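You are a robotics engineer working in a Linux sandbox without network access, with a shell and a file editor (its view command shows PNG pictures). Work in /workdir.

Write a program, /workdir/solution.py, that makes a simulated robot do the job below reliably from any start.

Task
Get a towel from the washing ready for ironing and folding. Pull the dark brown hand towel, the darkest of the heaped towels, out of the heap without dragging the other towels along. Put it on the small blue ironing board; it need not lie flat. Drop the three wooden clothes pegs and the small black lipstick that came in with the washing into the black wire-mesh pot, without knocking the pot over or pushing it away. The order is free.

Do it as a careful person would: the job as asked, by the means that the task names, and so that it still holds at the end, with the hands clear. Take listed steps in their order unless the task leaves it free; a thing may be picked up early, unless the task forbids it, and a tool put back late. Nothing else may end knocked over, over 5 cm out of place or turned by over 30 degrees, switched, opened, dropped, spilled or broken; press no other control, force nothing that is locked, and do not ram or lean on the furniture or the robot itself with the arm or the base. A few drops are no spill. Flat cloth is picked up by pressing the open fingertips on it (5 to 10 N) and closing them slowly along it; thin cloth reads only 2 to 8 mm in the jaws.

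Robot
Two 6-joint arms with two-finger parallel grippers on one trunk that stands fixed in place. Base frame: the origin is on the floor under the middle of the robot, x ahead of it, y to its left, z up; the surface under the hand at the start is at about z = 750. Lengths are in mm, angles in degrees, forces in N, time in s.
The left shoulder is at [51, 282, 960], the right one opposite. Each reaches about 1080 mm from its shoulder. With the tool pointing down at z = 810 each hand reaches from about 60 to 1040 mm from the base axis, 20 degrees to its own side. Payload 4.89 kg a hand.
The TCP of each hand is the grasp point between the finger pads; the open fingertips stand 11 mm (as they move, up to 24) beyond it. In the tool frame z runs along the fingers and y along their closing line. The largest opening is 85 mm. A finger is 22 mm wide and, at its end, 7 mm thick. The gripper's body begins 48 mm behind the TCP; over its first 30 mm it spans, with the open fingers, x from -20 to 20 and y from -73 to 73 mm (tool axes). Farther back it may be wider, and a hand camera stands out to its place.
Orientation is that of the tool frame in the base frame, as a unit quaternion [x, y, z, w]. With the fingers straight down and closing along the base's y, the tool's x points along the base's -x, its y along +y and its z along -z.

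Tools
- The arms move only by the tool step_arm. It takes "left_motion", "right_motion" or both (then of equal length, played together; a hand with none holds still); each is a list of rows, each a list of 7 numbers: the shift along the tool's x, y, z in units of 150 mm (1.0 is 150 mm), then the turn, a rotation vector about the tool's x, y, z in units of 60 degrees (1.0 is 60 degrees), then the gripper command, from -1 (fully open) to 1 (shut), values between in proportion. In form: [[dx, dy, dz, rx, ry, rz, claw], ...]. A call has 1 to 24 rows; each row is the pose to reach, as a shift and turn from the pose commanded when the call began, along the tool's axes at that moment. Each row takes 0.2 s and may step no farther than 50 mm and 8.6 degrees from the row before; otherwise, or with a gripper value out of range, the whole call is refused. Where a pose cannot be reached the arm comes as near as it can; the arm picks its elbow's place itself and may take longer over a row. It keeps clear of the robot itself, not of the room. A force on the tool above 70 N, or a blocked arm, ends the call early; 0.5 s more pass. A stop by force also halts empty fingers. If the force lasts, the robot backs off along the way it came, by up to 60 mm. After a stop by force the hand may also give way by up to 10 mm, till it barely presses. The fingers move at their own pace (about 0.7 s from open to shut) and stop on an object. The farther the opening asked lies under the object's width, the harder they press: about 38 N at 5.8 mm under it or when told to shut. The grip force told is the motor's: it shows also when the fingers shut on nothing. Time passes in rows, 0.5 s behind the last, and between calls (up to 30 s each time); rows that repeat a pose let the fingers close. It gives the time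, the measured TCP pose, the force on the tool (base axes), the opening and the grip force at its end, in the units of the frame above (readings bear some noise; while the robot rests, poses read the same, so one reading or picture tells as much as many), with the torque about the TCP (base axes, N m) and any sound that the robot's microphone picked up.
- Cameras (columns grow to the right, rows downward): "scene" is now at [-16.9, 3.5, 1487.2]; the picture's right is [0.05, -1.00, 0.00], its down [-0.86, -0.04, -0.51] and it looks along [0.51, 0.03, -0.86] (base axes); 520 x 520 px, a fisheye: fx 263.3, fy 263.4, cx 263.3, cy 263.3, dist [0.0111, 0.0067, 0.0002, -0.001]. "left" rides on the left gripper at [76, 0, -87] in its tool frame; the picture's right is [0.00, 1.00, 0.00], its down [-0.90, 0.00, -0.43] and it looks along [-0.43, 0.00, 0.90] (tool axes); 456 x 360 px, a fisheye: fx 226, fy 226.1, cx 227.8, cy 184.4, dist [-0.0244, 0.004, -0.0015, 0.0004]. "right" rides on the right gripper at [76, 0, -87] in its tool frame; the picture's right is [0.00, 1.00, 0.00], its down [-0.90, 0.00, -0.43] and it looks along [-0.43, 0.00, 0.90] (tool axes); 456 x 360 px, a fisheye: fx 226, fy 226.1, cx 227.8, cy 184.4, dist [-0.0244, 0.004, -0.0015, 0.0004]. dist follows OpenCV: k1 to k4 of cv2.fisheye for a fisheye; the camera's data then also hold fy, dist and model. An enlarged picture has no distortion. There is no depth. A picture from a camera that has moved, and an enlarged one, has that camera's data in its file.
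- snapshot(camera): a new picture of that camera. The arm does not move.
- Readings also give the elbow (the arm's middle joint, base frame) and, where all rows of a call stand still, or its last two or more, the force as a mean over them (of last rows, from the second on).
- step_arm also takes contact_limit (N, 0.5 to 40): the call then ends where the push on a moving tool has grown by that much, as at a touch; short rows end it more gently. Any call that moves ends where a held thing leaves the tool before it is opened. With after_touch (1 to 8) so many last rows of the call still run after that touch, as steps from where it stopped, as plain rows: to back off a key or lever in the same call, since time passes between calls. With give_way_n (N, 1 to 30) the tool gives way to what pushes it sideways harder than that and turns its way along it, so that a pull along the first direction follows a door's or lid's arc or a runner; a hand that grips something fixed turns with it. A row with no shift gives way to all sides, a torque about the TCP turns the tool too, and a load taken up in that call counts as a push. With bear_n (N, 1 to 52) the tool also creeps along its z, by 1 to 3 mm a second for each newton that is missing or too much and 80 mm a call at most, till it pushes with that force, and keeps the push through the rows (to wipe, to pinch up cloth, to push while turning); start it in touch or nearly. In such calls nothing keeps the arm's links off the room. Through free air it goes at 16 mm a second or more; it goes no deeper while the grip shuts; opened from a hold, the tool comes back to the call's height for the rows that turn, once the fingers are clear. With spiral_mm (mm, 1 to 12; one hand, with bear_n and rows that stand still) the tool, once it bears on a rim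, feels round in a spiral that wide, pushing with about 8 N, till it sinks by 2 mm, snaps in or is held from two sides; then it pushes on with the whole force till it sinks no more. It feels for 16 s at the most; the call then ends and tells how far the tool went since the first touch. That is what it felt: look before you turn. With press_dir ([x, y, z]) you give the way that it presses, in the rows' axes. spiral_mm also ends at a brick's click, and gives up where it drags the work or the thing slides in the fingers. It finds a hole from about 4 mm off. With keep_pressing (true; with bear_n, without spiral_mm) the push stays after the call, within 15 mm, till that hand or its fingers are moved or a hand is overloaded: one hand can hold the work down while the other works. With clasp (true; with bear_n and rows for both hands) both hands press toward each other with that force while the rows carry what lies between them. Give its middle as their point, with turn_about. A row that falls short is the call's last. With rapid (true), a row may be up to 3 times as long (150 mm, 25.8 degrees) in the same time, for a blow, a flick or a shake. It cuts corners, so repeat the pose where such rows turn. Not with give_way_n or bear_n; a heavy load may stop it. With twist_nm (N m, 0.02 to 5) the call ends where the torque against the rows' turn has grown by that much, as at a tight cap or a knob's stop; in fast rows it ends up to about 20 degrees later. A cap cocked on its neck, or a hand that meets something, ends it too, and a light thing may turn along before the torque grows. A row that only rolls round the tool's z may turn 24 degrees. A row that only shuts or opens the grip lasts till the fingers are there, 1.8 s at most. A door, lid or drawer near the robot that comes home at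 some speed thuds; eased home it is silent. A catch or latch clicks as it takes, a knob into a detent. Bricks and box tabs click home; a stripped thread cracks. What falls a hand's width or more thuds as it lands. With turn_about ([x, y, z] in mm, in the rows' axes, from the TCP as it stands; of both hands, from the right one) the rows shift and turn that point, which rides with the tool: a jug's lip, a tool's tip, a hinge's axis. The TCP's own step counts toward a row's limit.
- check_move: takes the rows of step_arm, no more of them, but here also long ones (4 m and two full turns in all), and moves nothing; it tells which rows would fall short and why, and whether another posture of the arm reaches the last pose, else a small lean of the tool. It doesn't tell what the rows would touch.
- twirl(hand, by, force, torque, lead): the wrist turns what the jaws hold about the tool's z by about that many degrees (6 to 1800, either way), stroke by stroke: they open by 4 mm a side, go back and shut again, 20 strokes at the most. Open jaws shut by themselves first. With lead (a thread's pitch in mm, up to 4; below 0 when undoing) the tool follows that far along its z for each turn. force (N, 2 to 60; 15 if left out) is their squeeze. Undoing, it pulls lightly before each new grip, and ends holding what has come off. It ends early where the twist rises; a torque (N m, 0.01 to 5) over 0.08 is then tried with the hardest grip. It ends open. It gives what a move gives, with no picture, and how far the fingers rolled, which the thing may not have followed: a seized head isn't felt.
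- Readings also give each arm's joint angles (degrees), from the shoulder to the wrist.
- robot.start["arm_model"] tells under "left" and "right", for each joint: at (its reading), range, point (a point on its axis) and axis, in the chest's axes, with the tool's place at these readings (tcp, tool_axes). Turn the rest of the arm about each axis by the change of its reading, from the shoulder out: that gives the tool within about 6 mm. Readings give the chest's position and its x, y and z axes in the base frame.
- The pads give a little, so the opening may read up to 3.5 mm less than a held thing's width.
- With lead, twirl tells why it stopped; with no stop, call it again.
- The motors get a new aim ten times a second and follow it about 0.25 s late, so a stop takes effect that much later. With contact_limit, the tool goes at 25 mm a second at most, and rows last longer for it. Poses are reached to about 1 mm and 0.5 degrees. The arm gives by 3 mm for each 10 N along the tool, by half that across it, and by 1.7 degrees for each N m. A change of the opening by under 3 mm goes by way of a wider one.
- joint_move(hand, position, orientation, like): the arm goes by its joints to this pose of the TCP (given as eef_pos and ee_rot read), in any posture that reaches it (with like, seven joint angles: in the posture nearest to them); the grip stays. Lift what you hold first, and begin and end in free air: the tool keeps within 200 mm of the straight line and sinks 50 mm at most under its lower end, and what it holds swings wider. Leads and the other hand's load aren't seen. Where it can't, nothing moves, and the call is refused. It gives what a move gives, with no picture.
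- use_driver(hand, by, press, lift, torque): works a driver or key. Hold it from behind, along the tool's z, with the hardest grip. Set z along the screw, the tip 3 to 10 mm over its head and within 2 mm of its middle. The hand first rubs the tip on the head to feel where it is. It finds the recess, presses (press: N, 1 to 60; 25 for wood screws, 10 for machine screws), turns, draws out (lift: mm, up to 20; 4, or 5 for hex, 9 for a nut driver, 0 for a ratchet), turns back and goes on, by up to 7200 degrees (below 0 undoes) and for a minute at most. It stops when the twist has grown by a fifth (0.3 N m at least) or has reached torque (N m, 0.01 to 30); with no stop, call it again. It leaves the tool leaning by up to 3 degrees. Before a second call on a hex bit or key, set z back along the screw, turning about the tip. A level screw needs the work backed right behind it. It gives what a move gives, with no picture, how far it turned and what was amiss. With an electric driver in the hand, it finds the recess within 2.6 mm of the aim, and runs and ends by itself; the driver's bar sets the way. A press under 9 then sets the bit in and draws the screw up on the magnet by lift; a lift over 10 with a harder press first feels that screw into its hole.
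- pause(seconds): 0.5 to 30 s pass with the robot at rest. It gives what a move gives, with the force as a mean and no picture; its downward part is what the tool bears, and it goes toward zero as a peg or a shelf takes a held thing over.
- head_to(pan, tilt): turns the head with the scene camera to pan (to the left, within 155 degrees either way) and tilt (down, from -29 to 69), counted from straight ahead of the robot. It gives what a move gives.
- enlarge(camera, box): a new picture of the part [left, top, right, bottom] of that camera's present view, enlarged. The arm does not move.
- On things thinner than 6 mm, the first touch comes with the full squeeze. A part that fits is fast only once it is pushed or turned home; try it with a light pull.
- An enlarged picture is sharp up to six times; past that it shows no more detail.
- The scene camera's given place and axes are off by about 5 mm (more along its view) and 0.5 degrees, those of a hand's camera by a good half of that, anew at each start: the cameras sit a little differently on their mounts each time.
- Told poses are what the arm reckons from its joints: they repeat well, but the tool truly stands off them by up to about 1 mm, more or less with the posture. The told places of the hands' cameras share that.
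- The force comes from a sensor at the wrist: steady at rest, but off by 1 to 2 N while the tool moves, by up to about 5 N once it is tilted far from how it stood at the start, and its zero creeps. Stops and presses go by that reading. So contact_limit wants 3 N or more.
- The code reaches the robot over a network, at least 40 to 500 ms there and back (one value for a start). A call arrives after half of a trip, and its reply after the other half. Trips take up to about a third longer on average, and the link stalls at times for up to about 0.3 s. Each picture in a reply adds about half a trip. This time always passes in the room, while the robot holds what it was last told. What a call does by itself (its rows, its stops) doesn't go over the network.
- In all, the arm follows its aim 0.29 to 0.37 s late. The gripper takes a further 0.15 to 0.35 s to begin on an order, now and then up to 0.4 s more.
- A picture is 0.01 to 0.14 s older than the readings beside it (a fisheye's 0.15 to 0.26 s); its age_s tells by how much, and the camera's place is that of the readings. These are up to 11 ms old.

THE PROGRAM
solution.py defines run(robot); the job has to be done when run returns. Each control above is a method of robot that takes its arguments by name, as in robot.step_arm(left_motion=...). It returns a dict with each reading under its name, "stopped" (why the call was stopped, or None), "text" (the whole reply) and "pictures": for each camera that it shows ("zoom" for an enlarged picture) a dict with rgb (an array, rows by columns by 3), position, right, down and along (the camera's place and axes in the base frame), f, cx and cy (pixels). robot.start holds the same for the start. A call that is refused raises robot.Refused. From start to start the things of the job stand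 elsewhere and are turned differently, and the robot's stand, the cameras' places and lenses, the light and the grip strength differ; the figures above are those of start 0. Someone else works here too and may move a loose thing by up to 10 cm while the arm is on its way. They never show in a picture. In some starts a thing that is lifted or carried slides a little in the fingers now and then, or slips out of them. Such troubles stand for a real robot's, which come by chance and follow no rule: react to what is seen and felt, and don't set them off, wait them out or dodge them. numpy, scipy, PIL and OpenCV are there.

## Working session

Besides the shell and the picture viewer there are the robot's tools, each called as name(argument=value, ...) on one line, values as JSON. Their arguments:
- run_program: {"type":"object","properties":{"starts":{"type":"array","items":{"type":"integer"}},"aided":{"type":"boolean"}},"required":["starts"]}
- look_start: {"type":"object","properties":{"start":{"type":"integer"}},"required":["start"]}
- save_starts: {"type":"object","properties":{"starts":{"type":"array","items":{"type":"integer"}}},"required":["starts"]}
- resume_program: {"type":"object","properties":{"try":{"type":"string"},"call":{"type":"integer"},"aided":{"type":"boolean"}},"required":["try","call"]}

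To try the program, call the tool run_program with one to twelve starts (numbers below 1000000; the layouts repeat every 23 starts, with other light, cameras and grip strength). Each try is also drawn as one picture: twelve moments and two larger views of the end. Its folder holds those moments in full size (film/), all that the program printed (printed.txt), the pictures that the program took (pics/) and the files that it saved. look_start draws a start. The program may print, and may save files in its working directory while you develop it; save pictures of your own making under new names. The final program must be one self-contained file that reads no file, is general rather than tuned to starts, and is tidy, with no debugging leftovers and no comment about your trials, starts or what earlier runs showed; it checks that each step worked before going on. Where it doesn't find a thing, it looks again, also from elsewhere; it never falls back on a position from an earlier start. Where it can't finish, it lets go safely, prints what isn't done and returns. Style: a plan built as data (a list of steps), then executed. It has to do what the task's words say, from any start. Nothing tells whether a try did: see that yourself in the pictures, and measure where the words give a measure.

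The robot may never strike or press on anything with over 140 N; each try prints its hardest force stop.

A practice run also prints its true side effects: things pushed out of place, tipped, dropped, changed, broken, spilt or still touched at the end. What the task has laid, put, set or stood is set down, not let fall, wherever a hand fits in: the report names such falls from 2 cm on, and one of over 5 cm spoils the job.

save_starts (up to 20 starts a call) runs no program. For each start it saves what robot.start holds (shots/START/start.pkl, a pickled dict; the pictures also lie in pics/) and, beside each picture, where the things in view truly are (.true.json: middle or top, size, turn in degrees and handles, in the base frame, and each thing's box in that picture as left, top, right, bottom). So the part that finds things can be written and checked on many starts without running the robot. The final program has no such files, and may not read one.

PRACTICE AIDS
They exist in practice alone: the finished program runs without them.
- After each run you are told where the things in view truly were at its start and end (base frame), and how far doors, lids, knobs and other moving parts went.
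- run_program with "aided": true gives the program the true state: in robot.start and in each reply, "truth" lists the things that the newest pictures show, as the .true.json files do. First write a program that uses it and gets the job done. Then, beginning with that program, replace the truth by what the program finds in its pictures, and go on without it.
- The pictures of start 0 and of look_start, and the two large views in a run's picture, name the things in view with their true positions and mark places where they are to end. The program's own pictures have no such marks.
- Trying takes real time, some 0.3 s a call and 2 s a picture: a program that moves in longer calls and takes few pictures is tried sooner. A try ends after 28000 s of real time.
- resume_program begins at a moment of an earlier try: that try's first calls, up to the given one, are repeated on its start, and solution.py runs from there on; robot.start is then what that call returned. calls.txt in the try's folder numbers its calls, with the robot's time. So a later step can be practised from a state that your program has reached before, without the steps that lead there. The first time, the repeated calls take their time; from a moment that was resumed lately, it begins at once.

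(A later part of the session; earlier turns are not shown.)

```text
truly, at the start (base frame, mm): dark brown hand towel middle [938.0, -401.0, 763.0], its own corners [[1021.0, -534.0, 753.0], [736.0, -434.0, 754.0], [786.0, -484.0, 754.0], [999.0, -559.0, 759.0]], 27% lying open; table ironing board top [920.0, 60.0, 800.0], turned -90.0 degrees; clothes peg middle [659.0, 176.0, 755.0], turned -82.0 degrees; pen pot middle [618.0, 318.0, 799.0], turned 118.0 degrees; clothes peg middle [715.0, 27.0, 755.0], turned -60.0 degrees; clothes peg middle [566.0, -93.0, 755.0], turned 122.0 degrees; black lipstick middle [574.0, 186.0, 757.0], turned -123.0 degrees; clothes peg jaw middle [575.0, -94.0, 755.0], turned to -0.0 degrees (shut 0.0, open 17.0); clothes peg jaw middle [650.0, 181.0, 755.0], turned to -0.0 degrees (shut 0.0, open 17.0); slate grey hand towel middle [816.0, -473.0, 816.0], its own corners [[970.0, -429.0, 837.0], [618.0, -446.0, 735.0], [659.0, -587.0, 819.0], [989.0, -615.0, 753.0]], 26% lying open; clothes peg jaw middle [706.0, 28.0, 755.0], turned to -0.0 degrees (shut 0.0, open 17.0)
truly, at the end (base frame, mm): dark brown hand towel middle [917.0, 3.0, 830.0], its own corners [[1006.0, 10.0, 857.0], [984.0, -134.0, 804.0], [825.0, -53.0, 811.0], [878.0, 42.0, 826.0]], 19% lying open; clothes peg middle [617.0, 318.0, 780.0], turned 71.0 degrees; pen pot middle [618.0, 318.0, 799.0], turned 118.0 degrees; clothes peg middle [623.0, 318.0, 792.0], turned -95.0 degrees; clothes peg middle [623.0, 319.0, 771.0], turned 109.0 degrees; black lipstick middle [598.0, 309.0, 778.0], turned -66.0 degrees; clear box lid middle [503.0, -738.0, 833.0], turned to -0.0 degrees (shut 0.0, open 100.0); black brush case middle [508.0, -660.0, 788.0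], turned -90.0 degrees; grey make-up box middle [508.0, -724.0, 786.0], turned -90.0 degrees; clothes peg jaw middle [616.0, 324.0, 793.0], turned to -0.0 degrees (shut 0.0, open 17.0); clear storage box middle [505.0, -738.0, 790.0], turned -90.0 degrees; clothes peg jaw middle [623.0, 311.0, 778.0], turned to -0.0 degrees (shut 0.0, open 17.0); face towel carton middle [511.0, -802.0, 789.0], turned -90.0 degrees; clothes peg jaw middle [618.0, 313.0, 768.0], turned to -0.0 degrees (shut 0.0, open 17.0)
truly, parts that move: clothes peg jaw turns from 0 (shut) to 17 (open) degrees: -0 at the start, -0 to -0 on the way, -0 at the end; clothes peg jaw turns from 0 (shut) to 17 (open) degrees: -0 at the start, -0 to -0 on the way, -0 at the end; clothes peg jaw turns from 0 (shut) to 17 (open) degrees: -0 at the start, -0 to -0 on the way, -0 at the end; clear box lid turns from 0 (shut) to 100 (open) degrees: -0 at the start, -0 to -0 on the way, -0 at the end; clothes peg jaw turns from 0 (shut) to 17 (open) degrees: -0 at the start, -0 to -0 on the way, -0 at the end; top white drawer unit drawer slides from 0 (shut) to 475 (open) mm: 0 at the start, 0 to 0 on the way, 0 at the end; second white drawer unit drawer slides from 0 (shut) to 475 (open) mm: -0 at the start, -0 to -0 on the way, -0 at the end; third white drawer unit drawer slides from 0 (shut) to 475 (open) mm: 0 at the start, 0 to 0 on the way, 0 at the end
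], 116362)
    find_towels ([960.0, -99.0], 107692, 37160)
#126 pic34 sceneZ 
    find_pot ([616.0, 315.0], 0.88)
    find_small_things [('lip', [761.0, 584.0], 40)]
#127 r t 274.2 [873.5, -259.1, 999.2] F [-0.6, 0.5, -0.3] gap 66.0 J [2, 50, 0, 38, 88, 90, -9] 
#128 pic35 right []
    find_towels ([918.0, -60.0], 105268, 40956)
    choose_pinch ((array([ 990.5, -221. ]), 0), 84)
#129 r t 277.4 [990.7, -221.0, 910.6] F [-0.3, 1.7, 0.7] gap 66.0 J [4, 67, 0, 24, 106, 91, 4] 
#130 r t 281.7 [990.9, -220.9, 832.8] F [-0.3, 1.5, 0.8] gap 66.0 J [4, 69, 0, 31, 115, 91, 4] 
#131 r t 285.5 [991.1, -220.7, 774.7] F [-0.4, 1.8, 2.8] gap 66.4 J [4, 73, 0, 33, 121, 91, 4] stopped in row 15 (right hand): the force on the tool changed by as much as was asked; the commanded pose now lies on the row's line, as far along as the tool g
#132 r t 294.5 [990.3, -221.0, 779.7] F [1.6, 1.9, 7.5] gap 8.4 J [4, 72, 0, 33, 120, 91, 4] 
#133 r t 298.9 [975.7, -153.8, 988.6] F [-0.3, 1.9, -0.1] gap 8.0 J [8, 60, 0, 28, 110, 88, -5] 
#134 r t 301.1 [969.6, -134.0, 1060.6] F [-0.5, 1.4, -0.7] gap 8.0 J [8, 59, 0, 23, 106, 86, -8] 
#135 pic36 scene []
    find_board ([770.0, -147.5], [1077.5, 352.5], 108050)
#136 r t 304.0 [901.8, -9.8, 1059.3] F [0.2, 1.6, 0.4] gap 8.0 J [17, 59, 0, 21, 99, 87, -9] 
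#137 r t 307.6 [874.1, 108.3, 919.9] F [0.0, 0.5, 1.0] gap 8.0 J [24, 67, 0, 25, 112, 87, -8] 
#138 r t 311.9 [874.5, 108.1, 842.1] F [-0.2, 1.8, 3.9] gap 7.6 J [24, 69, 0, 32, 122, 87, -8] 
#139 r t 313.5 [874.2, 108.7, 838.9] F [0.1, 1.7, 4.2] gap 7.6 J [24, 70, 0, 31, 120, 87, -8] stopped in row 3 (right hand): the force on the tool changed by as much as was asked; the commanded pose now lies on the row's line, as far along as the tool go
#140 r t 314.9 [873.2, 108.8, 845.6] F [-0.1, 1.2, 1.2] gap 7.6 J [24, 70, 0, 31, 120, 87, -8] 
#141 r t 317.0 [873.8, 109.1, 845.5] F [-0.7, 1.8, 0.4] gap 66.0 J [24, 70, 0, 31, 120, 87, -8] 
#142 r t 319.5 [873.8, 108.7, 980.1] F [0.0, 1.5, 0.3] gap 66.4 J [24, 62, 0, 28, 114, 86, -8] 
#143 r t 324.6 [590.0, -422.3, 1124.5] F [-0.3, 1.4, 0.3] gap 66.4 J [-16, -1, 0, 96, 101, 87, -25] 
#144 r t 327.1 [479.7, -619.7, 1180.2] F [-0.5, 0.6, -0.1] gap 66.4 J [-42, -6, 0, 90, 84, 90, -42] 
#145 pic37 scene []
    find_board ([767.5, -57.5], [1082.5, 352.5], 87584)
    find_towels ([999.0, 1.0], 65648, 0)
#146 pic38 sceneZ 
    find_pot ([616.0, 315.0], 0.88)
    find_small_things [('lip', [761.0, 584.0], 39)]
The job is done.
calls 146 sim 327.1 real 2033

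start 66: the program ran to its end; ended at 254 s after 136 calls; force stops 0; side effects: none; picture: runs/008_start66/film.png
truly, at the start (base frame, mm): dark brown hand towel middle [938.0, -401.0, 763.0], its own corners [[1021.0, -534.0, 753.0], [736.0, -434.0, 754.0], [786.0, -484.0, 754.0], [999.0, -559.0, 759.0]], 27% lying open; table ironing board top [920.0, 60.0, 800.0], turned -90.0 degrees; clothes peg middle [511.0, -73.0, 755.0], turned 13.0 degrees; pen pot middle [490.0, 224.0, 799.0], turned 77.0 degrees; clothes peg middle [630.0, 29.0, 755.0], turned -106.0 degrees; clothes peg middle [694.0, 229.0, 755.0], turned -14.0 degrees; black lipstick middle [501.0, 330.0, 757.0], turned 56.0 degrees; clothes peg jaw middle [508.0, -81.0, 755.0], turned to -0.0 degrees (shut 0.0, open 17.0); clothes peg jaw middle [625.0, 36.0, 755.0], turned to -0.0 degrees (shut 0.0, open 17.0); clothes peg jaw middle [687.0, 223.0, 755.0], turned to -0.0 degrees (shut 0.0, open 17.0)
truly, at the end (base frame, mm): dark brown hand towel middle [898.0, 12.0, 825.0], its own corners [[947.0, -36.0, 878.0], [841.0, -173.0, 784.0], [755.0, -12.0, 813.0], [910.0, -43.0, 854.0]], 23% lying open; table ironing board top [920.0, 60.0, 800.0], turned -90.0 degrees; pen pot middle [490.0, 224.0, 799.0], turned 77.0 degrees; clothes peg middle [492.0, 221.0, 796.0], turned 68.0 degrees; black lipstick middle [481.0, 211.0, 803.0], turned 145.0 degrees; clear box lid middle [503.0, -738.0, 833.0], turned to -0.0 degrees (shut 0.0, open 100.0); black brush case middle [508.0, -660.0, 788.0], turned -90.0 degrees; grey make-up box middle [508.0, -724.0, 786.0], turned -90.0 degrees; clothes peg jaw middle [490.0, 219.0, 787.0], turned to -0.0 degrees (shut 0.0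, open 17.0); clothes peg jaw middle [488.0, 231.0, 783.0], turned to -0.0 degrees (shut 0.0, open 17.0); clear storage box middle [505.0, -738.0, 790.0], turned -90.0 degrees; clothes peg jaw middle [483.0, 229.0, 772.0], turned to -0.0 degrees (shut 0.0, open 17.0); face towel carton middle [511.0, -802.0, 789.0], turned -90.0 degrees
truly, parts that move: clothes peg jaw turns from 0 (shut) to 17 (open) degrees: -0 at the start, -0 to -0 on the way, -0 at the end; clothes peg jaw turns from 0 (shut) to 17 (open) degrees: -0 at the start, -0 to -0 on the way, -0 at the end; clothes peg jaw turns from 0 (shut) to 17 (open) degrees: -0 at the start, -0 to -0 on the way, -0 at the end; clear box lid turns from 0 (shut) to 100 (open) degrees: -0 at the start, -0 to -0 on the way, -0 at the end; clothes peg jaw turns from 0 (shut) to 17 (open) degrees: -0 at the start, -0 to -0 on the way, -0 at the end; top white drawer unit drawer slides from 0 (shut) to 475 (open) mm: 0 at the start, 0 to 0 on the way, 0 at the end; second white drawer unit drawer slides from 0 (shut) to 475 (open) mm: -0 at the start, -0 to -0 on the way, -0 at the end; third white drawer unit drawer slides from 0 (shut) to 475 (open) mm: 0 at the start, 0 to 0 on the way, 0 at the end
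J [-42, -6, 0, 90, 84, 90, -42] 
#116 pic29 scene []
    find_board ([770.0, 60.0], [1070.0, 347.5], 62125)
    find_towels ([952.0, -91.0], 111096, 35336)
#117 pic30 sceneZ 
    find_pot ([491.0, 220.0], 0.81)
    find_small_things [('lip', [767.0, 583.0], 39)]
#118 r t 212.6 [847.7, -259.3, 997.7] F [0.7, 0.0, -0.2] gap 66.8 J [2, 45, 0, 48, 93, 90, -10] 
#119 pic31 right []
    find_towels ([913.0, -31.0], 107752, 38224)
    choose_pinch ((array([ 985. , -216.5]), 0), 74)
#120 r t 215.0 [984.6, -216.1, 909.6] F [0.3, 0.8, -0.5] gap 66.8 J [5, 66, 0, 27, 108, 91, 4] 
#121 r t 218.9 [984.5, -216.4, 829.7] F [-0.5, 1.1, -0.3] gap 66.8 J [5, 68, 0, 33, 117, 91, 4] 
#122 r t 222.3 [985.7, -216.7, 773.7] F [-0.2, 1.2, 1.3] gap 66.8 J [4, 72, 0, 35, 122, 91, 4] stopped in row 14 (right hand): the force on the tool changed by as much as was asked; the commanded pose now lies on the row's line, as far along as the tool g
#123 r t 226.8 [985.1, -216.8, 779.5] F [1.2, 1.5, 7.3] gap 9.6 J [4, 71, 0, 35, 122, 91, 4] 
#124 r t 230.7 [970.1, -149.5, 987.5] F [0.0, 1.0, -1.0] gap 9.2 J [8, 60, 0, 30, 110, 88, -5] 
#125 r t 232.6 [963.2, -129.2, 1060.5] F [-0.5, 1.9, -1.6] gap 9.2 J [9, 57, 0, 27, 108, 86, -8] 
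#126 pic32 scene []
    find_board ([770.0, 47.5], [1070.0, 347.5], 68538)
#127 r t 234.8 [894.9, -13.5, 1060.3] F [0.1, 0.9, -0.8] gap 9.2 J [17, 56, 0, 25, 101, 87, -8] 
#128 r t 238.2 [866.5, 105.8, 919.9] F [0.0, 0.5, -0.3] gap 9.2 J [24, 64, 0, 30, 115, 87, -8] 
#129 r t 242.1 [865.1, 106.5, 847.8] F [0.0, 1.7, 2.4] gap 9.2 J [24, 67, 0, 35, 122, 87, -8] stopped in row 16 (right hand): the force on the tool changed by as much as was asked; the commanded pose now lies on the row's line, as far along as the tool g
#130 r t 243.2 [865.0, 106.3, 855.0] F [0.1, 1.2, 0.0] gap 9.2 J [24, 67, 0, 35, 121, 87, -8] 
#131 r t 244.9 [864.9, 106.5, 855.2] F [-0.1, 1.5, 0.0] gap 66.4 J [24, 67, 0, 35, 121, 87, -8] 
#132 r t 247.1 [866.0, 105.8, 980.0] F [-0.2, 1.3, -0.1] gap 66.4 J [24, 65, 0, 20, 105, 87, -8] 
#133 r t 251.1 [582.3, -419.5, 1128.9] F [0.6, 0.2, -0.2] gap 66.4 J [-16, -1, 0, 95, 99, 88, -25] 
#134 r t 253.2 [479.9, -620.2, 1180.6] F [0.0, 0.5, -0.4] gap 66.4 J [-42, -6, 0, 90, 84, 90, -42] 
#135 pic33 scene []
    find_board ([772.5, 62.5], [1072.5, 347.5], 67294)
    find_towels ([963.0, 6.0], 71316, 0)
#136 pic34 sceneZ 
    find_pot ([491.0, 220.0], 0.81)
    find_small_things [('lip', [767.0, 583.0], 39)]
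The job is done.
calls 136 sim 253.2 real 1956

start 55: the program ran to its end; ended at 1104 s after 451 calls; force stops 0; side effects: none; picture: runs/008_start55/film.png
truly, at the start (base frame, mm): dark brown hand towel middle [838.0, -451.0, 763.0], its own corners [[921.0, -584.0, 753.0], [636.0, -484.0, 754.0], [686.0, -534.0, 754.0], [899.0, -609.0, 759.0]], 27% lying open; table ironing board top [820.0, 10.0, 800.0], turned -90.0 degrees; clothes peg middle [485.0, -208.0, 755.0], turned 50.0 degrees; pen pot middle [587.0, 448.0, 799.0], turned -96.0 degrees; clothes peg middle [636.0, 260.0, 755.0], turned 68.0 degrees; clothes peg middle [573.0, 94.0, 755.0], turned 83.0 degrees; black lipstick middle [405.0, 162.0, 757.0], turned 88.0 degrees; clothes peg jaw middle [487.0, -217.0, 755.0], turned to -0.0 degrees (shut 0.0, open 17.0); cream trolley middle [838.0, 625.0, 1132.0], turned -90.0 degrees; clothes peg jaw middle [580.0, 88.0, 755.0], turned to -0.0 degrees (shut 0.0, open 17.0); clothes peg jaw middle [641.0, 252.0, 755.0], turned to -0.0 degrees (shut 0.0, open 17.0); trolley castor middle [657.0, 533.0, 778.0], turned to 0.0 degrees (shut 0.0, open 360.0); trolley wheel middle [652.0, 533.0, 765.0], turned to 0.0 degrees (shut 0.0, open 360.0)
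truly, at the end (base frame, mm): 
truly, parts that move: clothes peg jaw turns from 0 (shut) to 17 (open) degrees: -0 at the start, -0 to -0 on the way, -0 at the end; clothes peg jaw turns from 0 (shut) to 17 (open) degrees: -0 at the start, -0 to -0 on the way, -0 at the end; clothes peg jaw turns from 0 (shut) to 17 (open) degrees: -0 at the start, -0 to -0 on the way, -0 at the end; trolley castor turns from 0 (shut) to 360 (open) degrees: 0 at the start, 0 to 0 on the way, 0 at the end; trolley wheel turns from 0 (shut) to 360 (open) degrees: 0 at the start, 0 to 0 on the way, 0 at the end; clear box lid turns from 0 (shut) to 100 (open) degrees: -0 at the start, -0 to -0 on the way, -0 at the end; clothes peg jaw turns from 0 (shut) to 17 (open) degrees: -0 at the start, -0 to -0 on the way, -0 at the end; top white drawer unit drawer slides from 0 (shut) to 475 (open) mm: 0 at the start, 0 to 0 on the way, 0 at the end
, -411.1, 999.4] F [0.1, 0.4, 0.4] gap 66.4 J [-10, 34, 0, 66, 100, 90, -10] 
#433 pic105 right []
    find_towels ([807.0, -397.0], 27908, 27908)
    choose_pinch ((array([ 794.5, -357. ]), -12), 13)
#434 r t 1056.6 [794.4, -356.6, 910.6] F [0.5, 0.7, -0.1] gap 66.4 J [-6, 38, 0, 74, 111, 90, 6] 
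#435 r t 1060.9 [795.0, -357.0, 832.7] F [0.9, 0.5, 0.5] gap 65.9 J [-6, 43, 0, 78, 120, 90, 6] 
#436 r t 1064.4 [794.5, -357.5, 785.8] F [0.1, 0.4, 2.4] gap 66.4 J [-6, 46, 0, 79, 125, 90, 6] stopped in row 12 (right hand): the force on the tool changed by as much as was asked; the commanded pose now lies on the row's line, as far along as the tool g
#437 r t 1068.8 [794.3, -358.7, 790.5] F [1.3, -3.5, 7.0] gap 15.7 J [-6, 46, 0, 79, 125, 90, 6] 
#438 r t 1073.1 [793.2, -370.0, 1018.1] F [0.5, -0.1, -2.1] gap 14.4 J [-7, 33, 0, 65, 98, 90, -4] 
#439 r t 1076.5 [793.7, -377.6, 1179.5] F [0.7, 0.5, -1.5] gap 14.1 J [-7, 36, 0, 36, 72, 90, -10] 
#440 pic106 scene []
    find_board ([655.0, -185.0], [952.5, 302.5], 128603)
#441 r t 1080.5 [760.5, -94.4, 1180.0] F [0.4, 0.2, -0.2] gap 13.6 J [15, 46, 0, 20, 66, 90, -10] 
#442 r t 1084.8 [765.5, 50.1, 934.6] F [0.4, -0.1, 0.1] gap 13.6 J [25, 54, 0, 40, 94, 90, -9] 
#443 r t 1086.3 [765.1, 63.7, 919.6] F [0.5, 0.0, 0.0] gap 13.1 J [26, 56, 0, 39, 95, 90, -9] 
#444 r t 1090.1 [764.8, 63.8, 862.9] F [0.2, 1.6, 2.0] gap 13.1 J [25, 58, 0, 43, 101, 90, -10] stopped in row 14 (right hand): the force on the tool changed by as much as was asked; the commanded pose now lies on the row's line, as far along as the tool g
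#445 r t 1091.6 [764.6, 63.6, 870.1] F [0.2, 0.4, 0.2] gap 13.1 J [25, 58, 0, 43, 100, 90, -10] 
#446 r t 1093.5 [764.8, 63.0, 870.5] F [0.8, 0.7, 0.7] gap 65.9 J [25, 58, 0, 43, 100, 90, -9] 
#447 r t 1095.8 [764.2, 63.9, 980.4] F [0.5, 0.7, 0.0] gap 65.9 J [26, 56, 0, 30, 86, 90, -9] 
#448 r t 1100.0 [535.3, -482.7, 1138.0] F [0.9, 0.4, 0.3] gap 65.9 J [-24, -4, 0, 95, 90, 90, -30] 
#449 r t 1102.2 [480.3, -620.7, 1180.3] F [0.1, 0.5, 0.4] gap 65.9 J [-42, -6, 0, 90, 84, 90, -43] 
#450 pic107 scene []
    find_board ([665.0, 40.0], [955.0, 302.5], 49297)
    find_towels ([830.0, 1.0], 67104, 84)
#451 pic108 sceneZ 
    find_pot ([578.0, 443.0], 0.78)
    find_small_things [('clo', [571.0, 94.0], 82), ('clo', [480.0, -205.0], 52), ('lip', [461.0, 139.0], -87)]
Not done: drop clothes peg 2 of 3 into the pot; drop clothes peg 3 of 3 into the pot; drop lipstick 1 of 1 into the pot.
calls 451 sim 1102.2 real 2493

start 63: the program ran to its end; ended at 295 s after 135 calls; force stops 0; side effects: bath towel mauve was pushed out of place; hand towel slate was pushed out of place; picture: runs/008_start63/film.png
truly, at the start (base frame, mm): dark brown hand towel middle [888.0, -501.0, 763.0], its own corners [[971.0, -634.0, 753.0], [686.0, -534.0, 754.0], [736.0, -584.0, 754.0], [949.0, -659.0, 759.0]], 27% lying open; table ironing board top [870.0, -40.0, 800.0], turned -90.0 degrees; clothes peg middle [452.0, -140.0, 755.0], turned 43.0 degrees; pen pot middle [442.0, 230.0, 799.0], turned -91.0 degrees; clothes peg middle [592.0, 348.0, 755.0], turned -63.0 degrees; clothes peg middle [439.0, 15.0, 755.0], turned 156.0 degrees; black lipstick middle [423.0, 388.0, 757.0], turned -20.0 degrees; clothes peg jaw middle [583.0, 349.0, 755.0], turned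 to -0.0 degrees (shut 0.0, open 17.0); clothes peg jaw middle [454.0, -150.0, 755.0], turned to -0.0 degrees (shut 0.0, open 17.0); trolley castor middle [707.0, 483.0, 778.0], turned to 0.0 degrees (shut 0.0, open 360.0); clothes peg jaw middle [447.0, 19.0, 755.0], turned to -0.0 degrees (shut 0.0, open 17.0); trolley wheel middle [702.0, 483.0, 765.0], turned to 0.0 degrees (shut 0.0, open 360.0); cream trolley middle [888.0, 575.0, 1132.0], turned -90.0 degrees; top white drawer unit drawer middle [569.0, -120.0, 639.0], slid to 0.0 (shut 0.0, open 475.0); table ironing board middle [870.0, 10.0, 775.0], turned -90.0 degrees
truly, at the end (base frame, mm): dark brown hand towel middle [878.0, -179.0, 796.0], its own corners [[963.0, -519.0, 753.0], [707.0, -302.0, 753.0], [734.0, -101.0, 812.0], [920.0, -248.0, 816.0]], 46% lying open; table ironing board top [870.0, -40.0, 800.0], turned -90.0 degrees; clothes peg middle [446.0, 231.0, 782.0], turned -91.0 degrees; pen pot middle [442.0, 230.0, 799.0], turned -91.0 degrees; clothes peg middle [446.0, 229.0, 792.0], turned -109.0 degrees; clothes peg middle [442.0, 230.0, 765.0], turned 134.0 degrees; black lipstick middle [440.0, 223.0, 803.0], turned -91.0 degrees; clothes peg jaw middle [441.0, 236.0, 795.0], turned to -0.0 degrees (shut 0.0, open 17.0); clear box lid middle [453.0, -838.0, 833.0], turned to -0.0 degrees (shut 0.0, open 100.0); black brush case middle [458.0, -760.0, 788.0], turned -90.0 degrees; clothes peg jaw middle [438.0, 236.0, 784.0], turned to -0.0 degrees (shut 0.0, open 17.0); clothes peg jaw middle [447.0, 225.0, 771.0], turned to -0.0 degrees (shut 0.0, open 17.0); grey make-up box middle [458.0, -824.0, 786.0], turned -90.0 degrees
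truly, parts that move: clothes peg jaw turns from 0 (shut) to 17 (open) degrees: -0 at the start, -0 to -0 on the way, -0 at the end; clothes peg jaw turns from 0 (shut) to 17 (open) degrees: -0 at the start, -0 to -0 on the way, -0 at the end; trolley castor turns from 0 (shut) to 360 (open) degrees: 0 at the start, 0 to 0 on the way, 0 at the end; clothes peg jaw turns from 0 (shut) to 17 (open) degrees: -0 at the start, -0 to -0 on the way, -0 at the end; trolley wheel turns from 0 (shut) to 360 (open) degrees: 0 at the start, 0 to 0 on the way, 0 at the end; top white drawer unit drawer slides from 0 (shut) to 475 (open) mm: 0 at the start, 0 to 0 on the way, 0 at the end; clear box lid turns from 0 (shut) to 100 (open) degrees: -0 at the start, -0 to -0 on the way, -0 at the end; clothes peg jaw turns from 0 (shut) to 17 (open) degrees: -0 at the start, -0 to -0 on the way, -0 at the end
90, 84, 90, -42] 
#115 pic29 scene []
    find_board ([722.5, -77.5], [1030.0, 250.0], 82684)
    find_towels ([925.0, -161.0], 92544, 15312)
#116 pic30 sceneZ 
    find_pot ([444.0, 227.0], 0.77)
    find_small_things [('lip', [715.0, 485.0], 40)]
#117 r t 245.2 [891.3, -354.7, 1000.1] F [0.5, 0.3, -0.9] gap 66.4 J [-5, 52, 0, 36, 87, 90, -9] 
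#118 pic31 right []
    find_towels ([862.0, -202.0], 134248, 57280)
    choose_pinch ((array([ 797., -395.]), 0), 97)
#119 r t 248.4 [797.8, -395.8, 910.0] F [0.3, 0.4, -0.2] gap 66.4 J [-9, 38, 0, 74, 112, 90, -9] 
#120 r t 252.6 [798.0, -394.5, 832.8] F [0.2, 0.5, -0.1] gap 66.4 J [-8, 42, 0, 78, 121, 90, -9] 
#121 r t 255.8 [797.3, -394.8, 786.9] F [-0.6, 1.6, 2.6] gap 66.8 J [-8, 46, 0, 80, 126, 90, -9] stopped in row 12 (right hand): the force on the tool changed by as much as was asked; the commanded pose now lies on the row's line, as far along as the tool g
#122 r t 265.2 [797.4, -396.6, 783.5] F [-0.8, -3.5, 7.1] gap 6.8 J [-9, 46, 0, 79, 126, 90, -8] 
#123 r t 269.5 [811.8, -326.5, 998.7] F [-0.7, -1.4, -4.1] gap 3.2 J [-3, 37, 0, 61, 98, 90, -10] 
#124 r t 271.4 [816.7, -308.9, 1061.4] F [-0.1, -1.0, -4.6] gap 3.2 J [-2, 38, 0, 51, 88, 90, -10] 
#125 pic32 scene []
    find_board ([720.0, -85.0], [1027.5, 250.0], 80691)
#126 r t 274.6 [820.9, -112.0, 1060.7] F [-0.1, -2.4, -4.3] gap 3.2 J [13, 50, 0, 30, 80, 90, -10] 
#127 r t 278.2 [849.0, 5.9, 919.0] F [-0.7, -5.2, -1.3] gap 3.6 J [20, 61, 0, 30, 97, 89, -9] 
#128 r t 281.7 [849.0, 7.2, 869.6] F [-1.0, -3.3, 1.8] gap 3.6 J [20, 62, 0, 36, 104, 90, -8] stopped in row 13 (right hand): the force on the tool changed by as much as was asked; the commanded pose now lies on the row's line, as far along as the tool g
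#129 r t 283.1 [849.1, 7.5, 877.0] F [-0.7, -3.7, 0.3] gap 3.6 J [20, 62, 0, 34, 102, 89, -9] 
#130 r t 285.7 [849.5, 7.3, 877.2] F [0.2, 0.7, -0.8] gap 66.0 J [20, 62, 0, 35, 102, 89, -9] 
#131 r t 287.9 [848.2, 7.1, 979.3] F [0.2, 0.3, -0.9] gap 66.0 J [20, 63, 0, 18, 86, 89, -9] 
#132 r t 292.2 [541.0, -522.4, 1147.8] F [0.3, 0.8, -0.5] gap 66.0 J [-28, -3, 0, 92, 90, 90, -33] 
#133 r t 294.0 [479.6, -620.0, 1179.1] F [0.8, 0.8, -0.7] gap 66.0 J [-42, -6, 0, 90, 84, 90, -42] 
#134 pic33 scene []
    find_board ([720.0, -85.0], [1030.0, 250.0], 75847)
    find_towels ([875.0, -26.0], 29700, 0)
#135 pic34 sceneZ 
    find_pot ([444.0, 227.0], 0.76)
    find_small_things [('lip', [715.0, 485.0], 39)]
The job is done.
calls 135 sim 294.0 real 2619
```

```bash
cd /workdir; for s in 49 60 66 63; do echo == $s; grep -n -B3 -A16 -m1 "choose_pinch" runs/008_start$s/printed.txt | cut -c1-150; grep Setback runs/008_start$s/printed.txt; done; echo; grep -h Setback runs/008_start55/printed.txt | uniq -c
```

```text
== 49
158-#99 r t 213.8 [874.5, -397.3, 999.8] F [-0.1, -0.4, 0.7] gap 66.0 J [-8, 47, 0, 44, 91, 90, -9] 
159-#100 pic28 right []
160-    find_towels ([890.0, -373.0], 21096, 21096)
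161:    choose_pinch ((array([ 898.5, -362.5]), -12), 12)
162-#101 r t 217.0 [899.0, -363.0, 910.4] F [-0.2, -0.2, 0.5] gap 66.4 J [-5, 54, 0, 45, 99, 90, 6] 
163-#102 r t 221.3 [899.2, -362.9, 832.7] F [0.3, 0.2, 0.2] gap 66.4 J [-5, 57, 0, 51, 108, 90, 6] 
164-#103 r t 224.7 [898.7, -362.5, 785.4] F [-0.4, -0.3, 2.9] gap 66.4 J [-5, 60, 0, 53, 112, 90, 7] stopped in row 12 (right hand): the force on the 
165-#104 r t 229.3 [898.3, -364.2, 790.3] F [0.4, -4.3, 7.0] gap 8.8 J [-5, 59, 0, 53, 112, 90, 7] 
166-#105 r t 233.6 [898.6, -376.2, 1017.3] F [0.0, 0.7, -1.6] gap 8.4 J [-6, 47, 0, 43, 96, 89, -3] 
167-#106 r t 237.2 [898.4, -383.3, 1179.6] F [-0.5, 0.7, -2.7] gap 8.4 J [-7, 44, 0, 27, 86, 88, -10] 
168-#107 pic29 scene []
169-    find_board ([747.5, -192.5], [1057.5, 305.0], 134744)
170-#108 r t 241.3 [861.1, -97.1, 1180.7] F [-1.3, 0.1, -1.5] gap 8.4 J [12, 45, 0, 29, 93, 87, -9] 
171-#109 r t 245.7 [862.8, 47.6, 933.8] F [0.0, -0.6, -0.3] gap 8.4 J [22, 65, 0, 22, 98, 88, -8] 
172-#110 r t 247.1 [863.1, 60.9, 919.5] F [-0.2, -0.6, 0.0] gap 8.4 J [22, 68, 0, 18, 96, 89, -9] 
173-#111 r t 251.4 [863.2, 61.7, 841.2] F [-0.3, 0.9, 2.9] gap 8.4 J [22, 69, 0, 27, 106, 89, -8] 
174-#112 r t 253.0 [863.2, 61.7, 838.4] F [-0.3, 0.5, 3.3] gap 8.4 J [22, 69, 0, 28, 108, 88, -9] stopped in row 3 (right hand): the force on the tool
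175-#113 r t 254.5 [863.0, 60.9, 845.3] F [-0.7, 0.0, 0.1] gap 8.4 J [22, 69, 0, 28, 106, 89, -9] 
176-#114 r t 256.6 [863.0, 61.0, 845.3] F [-0.4, 0.5, -0.3] gap 66.4 J [22, 69, 0, 28, 106, 89, -8] 
177-#115 r t 259.1 [863.4, 60.8, 980.0] F [-1.0, 0.8, 0.1] gap 66.4 J [22, 62, 0, 24, 101, 88, -9] 
== 60
175-#107 r t 216.2 [871.6, -340.0, 1000.1] F [-0.5, 0.4, -0.2] gap 66.0 J [-4, 48, 0, 43, 91, 90, -9] 
176-#108 pic31 right []
177-    find_towels ([889.0, -325.0], 21200, 21200)
178:    choose_pinch ((array([ 894.5, -315. ]), -12), 12)
179-#109 r t 219.2 [895.1, -315.1, 910.2] F [-0.5, 0.6, 0.1] gap 66.0 J [-2, 54, 0, 45, 99, 90, 10] 
180-#110 r t 223.4 [895.2, -315.1, 832.5] F [-0.1, 0.7, 0.3] gap 66.0 J [-2, 57, 0, 50, 108, 90, 10] 
181-#111 r t 226.7 [894.8, -315.6, 785.7] F [-0.9, 0.4, 2.4] gap 66.8 J [-2, 60, 0, 52, 112, 90, 10] stopped in row 12 (right hand): the force on the 
182-#112 r t 233.4 [894.5, -317.3, 789.8] F [0.5, -3.1, 7.4] gap 11.2 J [-2, 59, 0, 52, 112, 90, 10] 
183-#113 r t 237.6 [894.4, -329.3, 1017.4] F [0.0, 1.1, -1.6] gap 10.4 J [-3, 47, 0, 42, 95, 89, -2] 
184-#114 r t 241.0 [891.8, -336.4, 1180.3] F [-0.3, 1.4, -2.2] gap 10.4 J [-4, 43, 0, 30, 88, 88, -10] 
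185-#115 pic32 scene []
186-    find_board ([767.5, -142.5], [1085.0, 352.5], 137519)
187-#116 r t 244.9 [876.8, -48.2, 1181.3] F [-0.4, 1.0, -0.6] gap 10.0 J [15, 48, 0, 24, 98, 86, -9] 
188-#117 r t 249.3 [890.0, 95.8, 934.2] F [-0.3, 0.7, 0.6] gap 10.0 J [23, 65, 0, 28, 118, 87, -8] 
189-#118 r t 250.7 [891.0, 110.0, 919.8] F [-0.5, 0.7, 0.2] gap 10.0 J [24, 67, 0, 27, 119, 86, -8] 
190-#119 r t 255.4 [890.8, 109.8, 842.2] F [-0.4, 1.5, 3.1] gap 10.0 J [24, 70, 0, 33, 127, 86, -8] stopped in row 16 (right hand): the force on the t
191-#120 r t 256.9 [890.9, 109.8, 849.0] F [-0.1, 1.5, 0.6] gap 10.0 J [24, 70, 0, 32, 127, 86, -8] 
192-#121 r t 258.7 [891.2, 109.6, 849.4] F [-0.3, 1.6, 0.7] gap 66.0 J [24, 70, 0, 32, 127, 87, -8] 
193-#122 r t 261.1 [890.5, 110.3, 979.6] F [-0.3, 1.6, 0.3] gap 66.0 J [24, 67, 0, 19, 111, 87, -8] 
194-#123 r t 265.5 [594.4, -422.9, 1125.2] F [-0.3, 1.6, 0.0] gap 66.0 J [-16, 0, 0, 95, 100, 87, -25] 
Setback in the step to drop lipstick 1 of 1 into the pot: the fingers did not shut on it.
== 66
153-#97 r t 161.9 [866.8, -337.9, 1000.3] F [0.3, 0.0, 0.2] gap 66.4 J [-4, 46, 0, 45, 92, 90, -9] 
154-#98 pic27 right []
155-    find_towels ([888.0, -325.0], 21844, 21844)
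156:    choose_pinch ((array([ 899. , -312.5]), -18), 15)
157-#99 r t 164.4 [899.2, -312.8, 909.9] F [-0.1, 0.0, 0.4] gap 66.4 J [-2, 55, 0, 43, 98, 90, 16] 
158-#100 r t 168.3 [899.4, -312.9, 830.0] F [-0.2, 0.2, 0.3] gap 66.0 J [-2, 58, 0, 49, 107, 90, 16] 
159-#101 r t 171.2 [898.9, -312.4, 785.4] F [0.5, 0.0, 2.5] gap 66.4 J [-2, 60, 0, 51, 111, 90, 16] stopped in row 12 (right hand): the force on the t
160-#102 r t 175.9 [899.0, -314.3, 789.5] F [-0.2, -4.2, 7.4] gap 10.4 J [-2, 60, 0, 51, 111, 90, 16] 
161-#103 r t 179.8 [899.8, -325.4, 1017.0] F [0.4, 0.4, -1.7] gap 9.6 J [-3, 49, 0, 40, 94, 90, 1] 
162-#104 r t 182.9 [896.8, -333.9, 1180.3] F [0.6, 0.9, -2.8] gap 9.6 J [-4, 44, 0, 27, 87, 87, -10] 
163-#105 pic28 scene []
164-    find_board ([767.5, -142.5], [1070.0, 347.5], 131744)
165-#106 r t 186.1 [874.2, -50.1, 1178.5] F [0.1, 0.6, -1.5] gap 9.6 J [15, 48, 0, 26, 98, 86, -9] 
166-#107 r t 190.0 [880.6, 93.2, 934.8] F [0.1, 0.4, -0.2] gap 9.6 J [23, 67, 0, 23, 109, 87, -8] 
167-#108 r t 191.1 [882.0, 107.3, 920.3] F [0.0, 0.4, -0.5] gap 9.6 J [24, 69, 0, 20, 109, 87, -8] 
168-#109 r t 195.0 [881.8, 107.3, 844.4] F [0.5, 1.3, 2.1] gap 9.6 J [24, 71, 0, 28, 118, 87, -8] 
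169-#110 r t 196.3 [881.7, 107.6, 840.1] F [0.4, 1.5, 2.9] gap 9.6 J [24, 71, 0, 28, 119, 87, -8] stopped in row 4 (right hand): the force on the tool
170-#111 r t 197.4 [881.8, 107.6, 847.0] F [0.2, 1.1, -0.4] gap 9.6 J [24, 71, 0, 27, 118, 87, -8] 
171-#112 r t 199.1 [881.7, 107.7, 847.2] F [-0.3, 1.4, -0.5] gap 66.8 J [24, 71, 0, 27, 118, 87, -8] 
172-#113 r t 201.3 [882.0, 107.0, 980.0] F [-0.1, 1.3, -0.1] gap 66.8 J [24, 64, 0, 25, 114, 86, -8] 
== 63
152-#96 r t 187.7 [847.8, -452.2, 1000.2] F [0.0, -0.1, -0.1] gap 66.0 J [-12, 42, 0, 52, 95, 90, -10] 
153-#97 pic27 right []
154-    find_towels ([875.0, -439.0], 27548, 27548)
155:    choose_pinch ((array([ 835., -409.]), -12), 16)
156-#98 r t 190.7 [834.5, -409.6, 909.9] F [-0.1, 0.5, -0.2] gap 66.0 J [-9, 43, 0, 65, 108, 90, 3] 
157-#99 r t 194.9 [835.2, -409.1, 829.5] F [-0.1, 0.3, -0.2] gap 66.0 J [-9, 48, 0, 69, 116, 90, 3] 
158-#100 r t 198.1 [835.7, -409.3, 783.9] F [-0.7, 0.9, 2.9] gap 66.4 J [-9, 51, 0, 71, 121, 90, 3] stopped in row 12 (right hand): the force on the t
159-#101 r t 203.9 [835.2, -411.6, 789.6] F [0.0, -4.1, 7.2] gap 10.4 J [-9, 50, 0, 71, 121, 90, 3] 
160-#102 r t 208.1 [835.1, -422.3, 1017.4] F [0.6, 0.4, -2.4] gap 9.6 J [-10, 40, 0, 54, 94, 90, -5] 
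161-#103 r t 211.5 [833.0, -431.9, 1179.4] F [0.2, 0.7, -2.3] gap 9.6 J [-11, 47, 0, 17, 64, 90, -10] 
162-#104 pic28 scene []
163-    find_board ([720.0, -245.0], [1032.5, 252.5], 137450)
164-#105 r t 215.3 [824.6, -148.3, 1181.1] F [0.1, -0.6, -2.2] gap 9.6 J [9, 43, 0, 28, 81, 88, -10] 
165-#106 r t 219.5 [841.3, -5.9, 934.2] F [-0.1, 0.0, -0.7] gap 9.6 J [19, 64, 0, 22, 86, 90, -9] 
166-#107 r t 220.9 [842.2, 7.8, 919.6] F [-0.3, -0.2, -0.8] gap 9.6 J [20, 68, 0, 17, 84, 90, -9] 
167-#108 r t 225.2 [842.6, 8.5, 841.0] F [0.1, 0.4, 0.4] gap 9.6 J [20, 67, 0, 29, 96, 90, -9] 
168-#109 r t 226.8 [842.4, 8.9, 836.5] F [0.3, 1.2, 2.0] gap 9.6 J [20, 67, 0, 29, 97, 90, -8] stopped in row 3 (right hand): the force on the tool ch
169-#110 r t 228.2 [842.3, 8.8, 843.9] F [0.1, 0.6, -0.5] gap 9.6 J [20, 67, 0, 28, 95, 90, -9] 
170-#111 r t 230.4 [842.2, 8.9, 843.8] F [-0.1, 0.6, -0.6] gap 66.4 J [20, 67, 0, 28, 95, 90, -8] 
171-#112 r t 233.0 [842.5, 7.7, 980.3] F [0.0, 0.4, -1.1] gap 66.4 J [20, 61, 0, 22, 88, 89, -9] 

      5 Setback in the step to drop clothes peg 1 of 3 into the pot: the pot is not where it was seen.
      5 Setback in the step to drop clothes peg 2 of 3 into the pot: the pot is not where it was seen.
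      2 Setback in the step to drop clothes peg 3 of 3 into the pot: the pot is not where it was seen.
      1 Setback in the step to drop clothes peg 3 of 3 into the pot: it does not stay in one place.
      1 Setback in the step to drop clothes peg 3 of 3 into the pot: the pot is not where it was seen.
      1 Setback in the step to drop lipstick 1 of 1 into the pot: the pot is not where it was seen.
      1 Setback in the step to drop lipstick 1 of 1 into the pot: the fingers did not shut on it.
      3 Setback in the step to drop lipstick 1 of 1 into the pot: the pot is not where it was seen.
```

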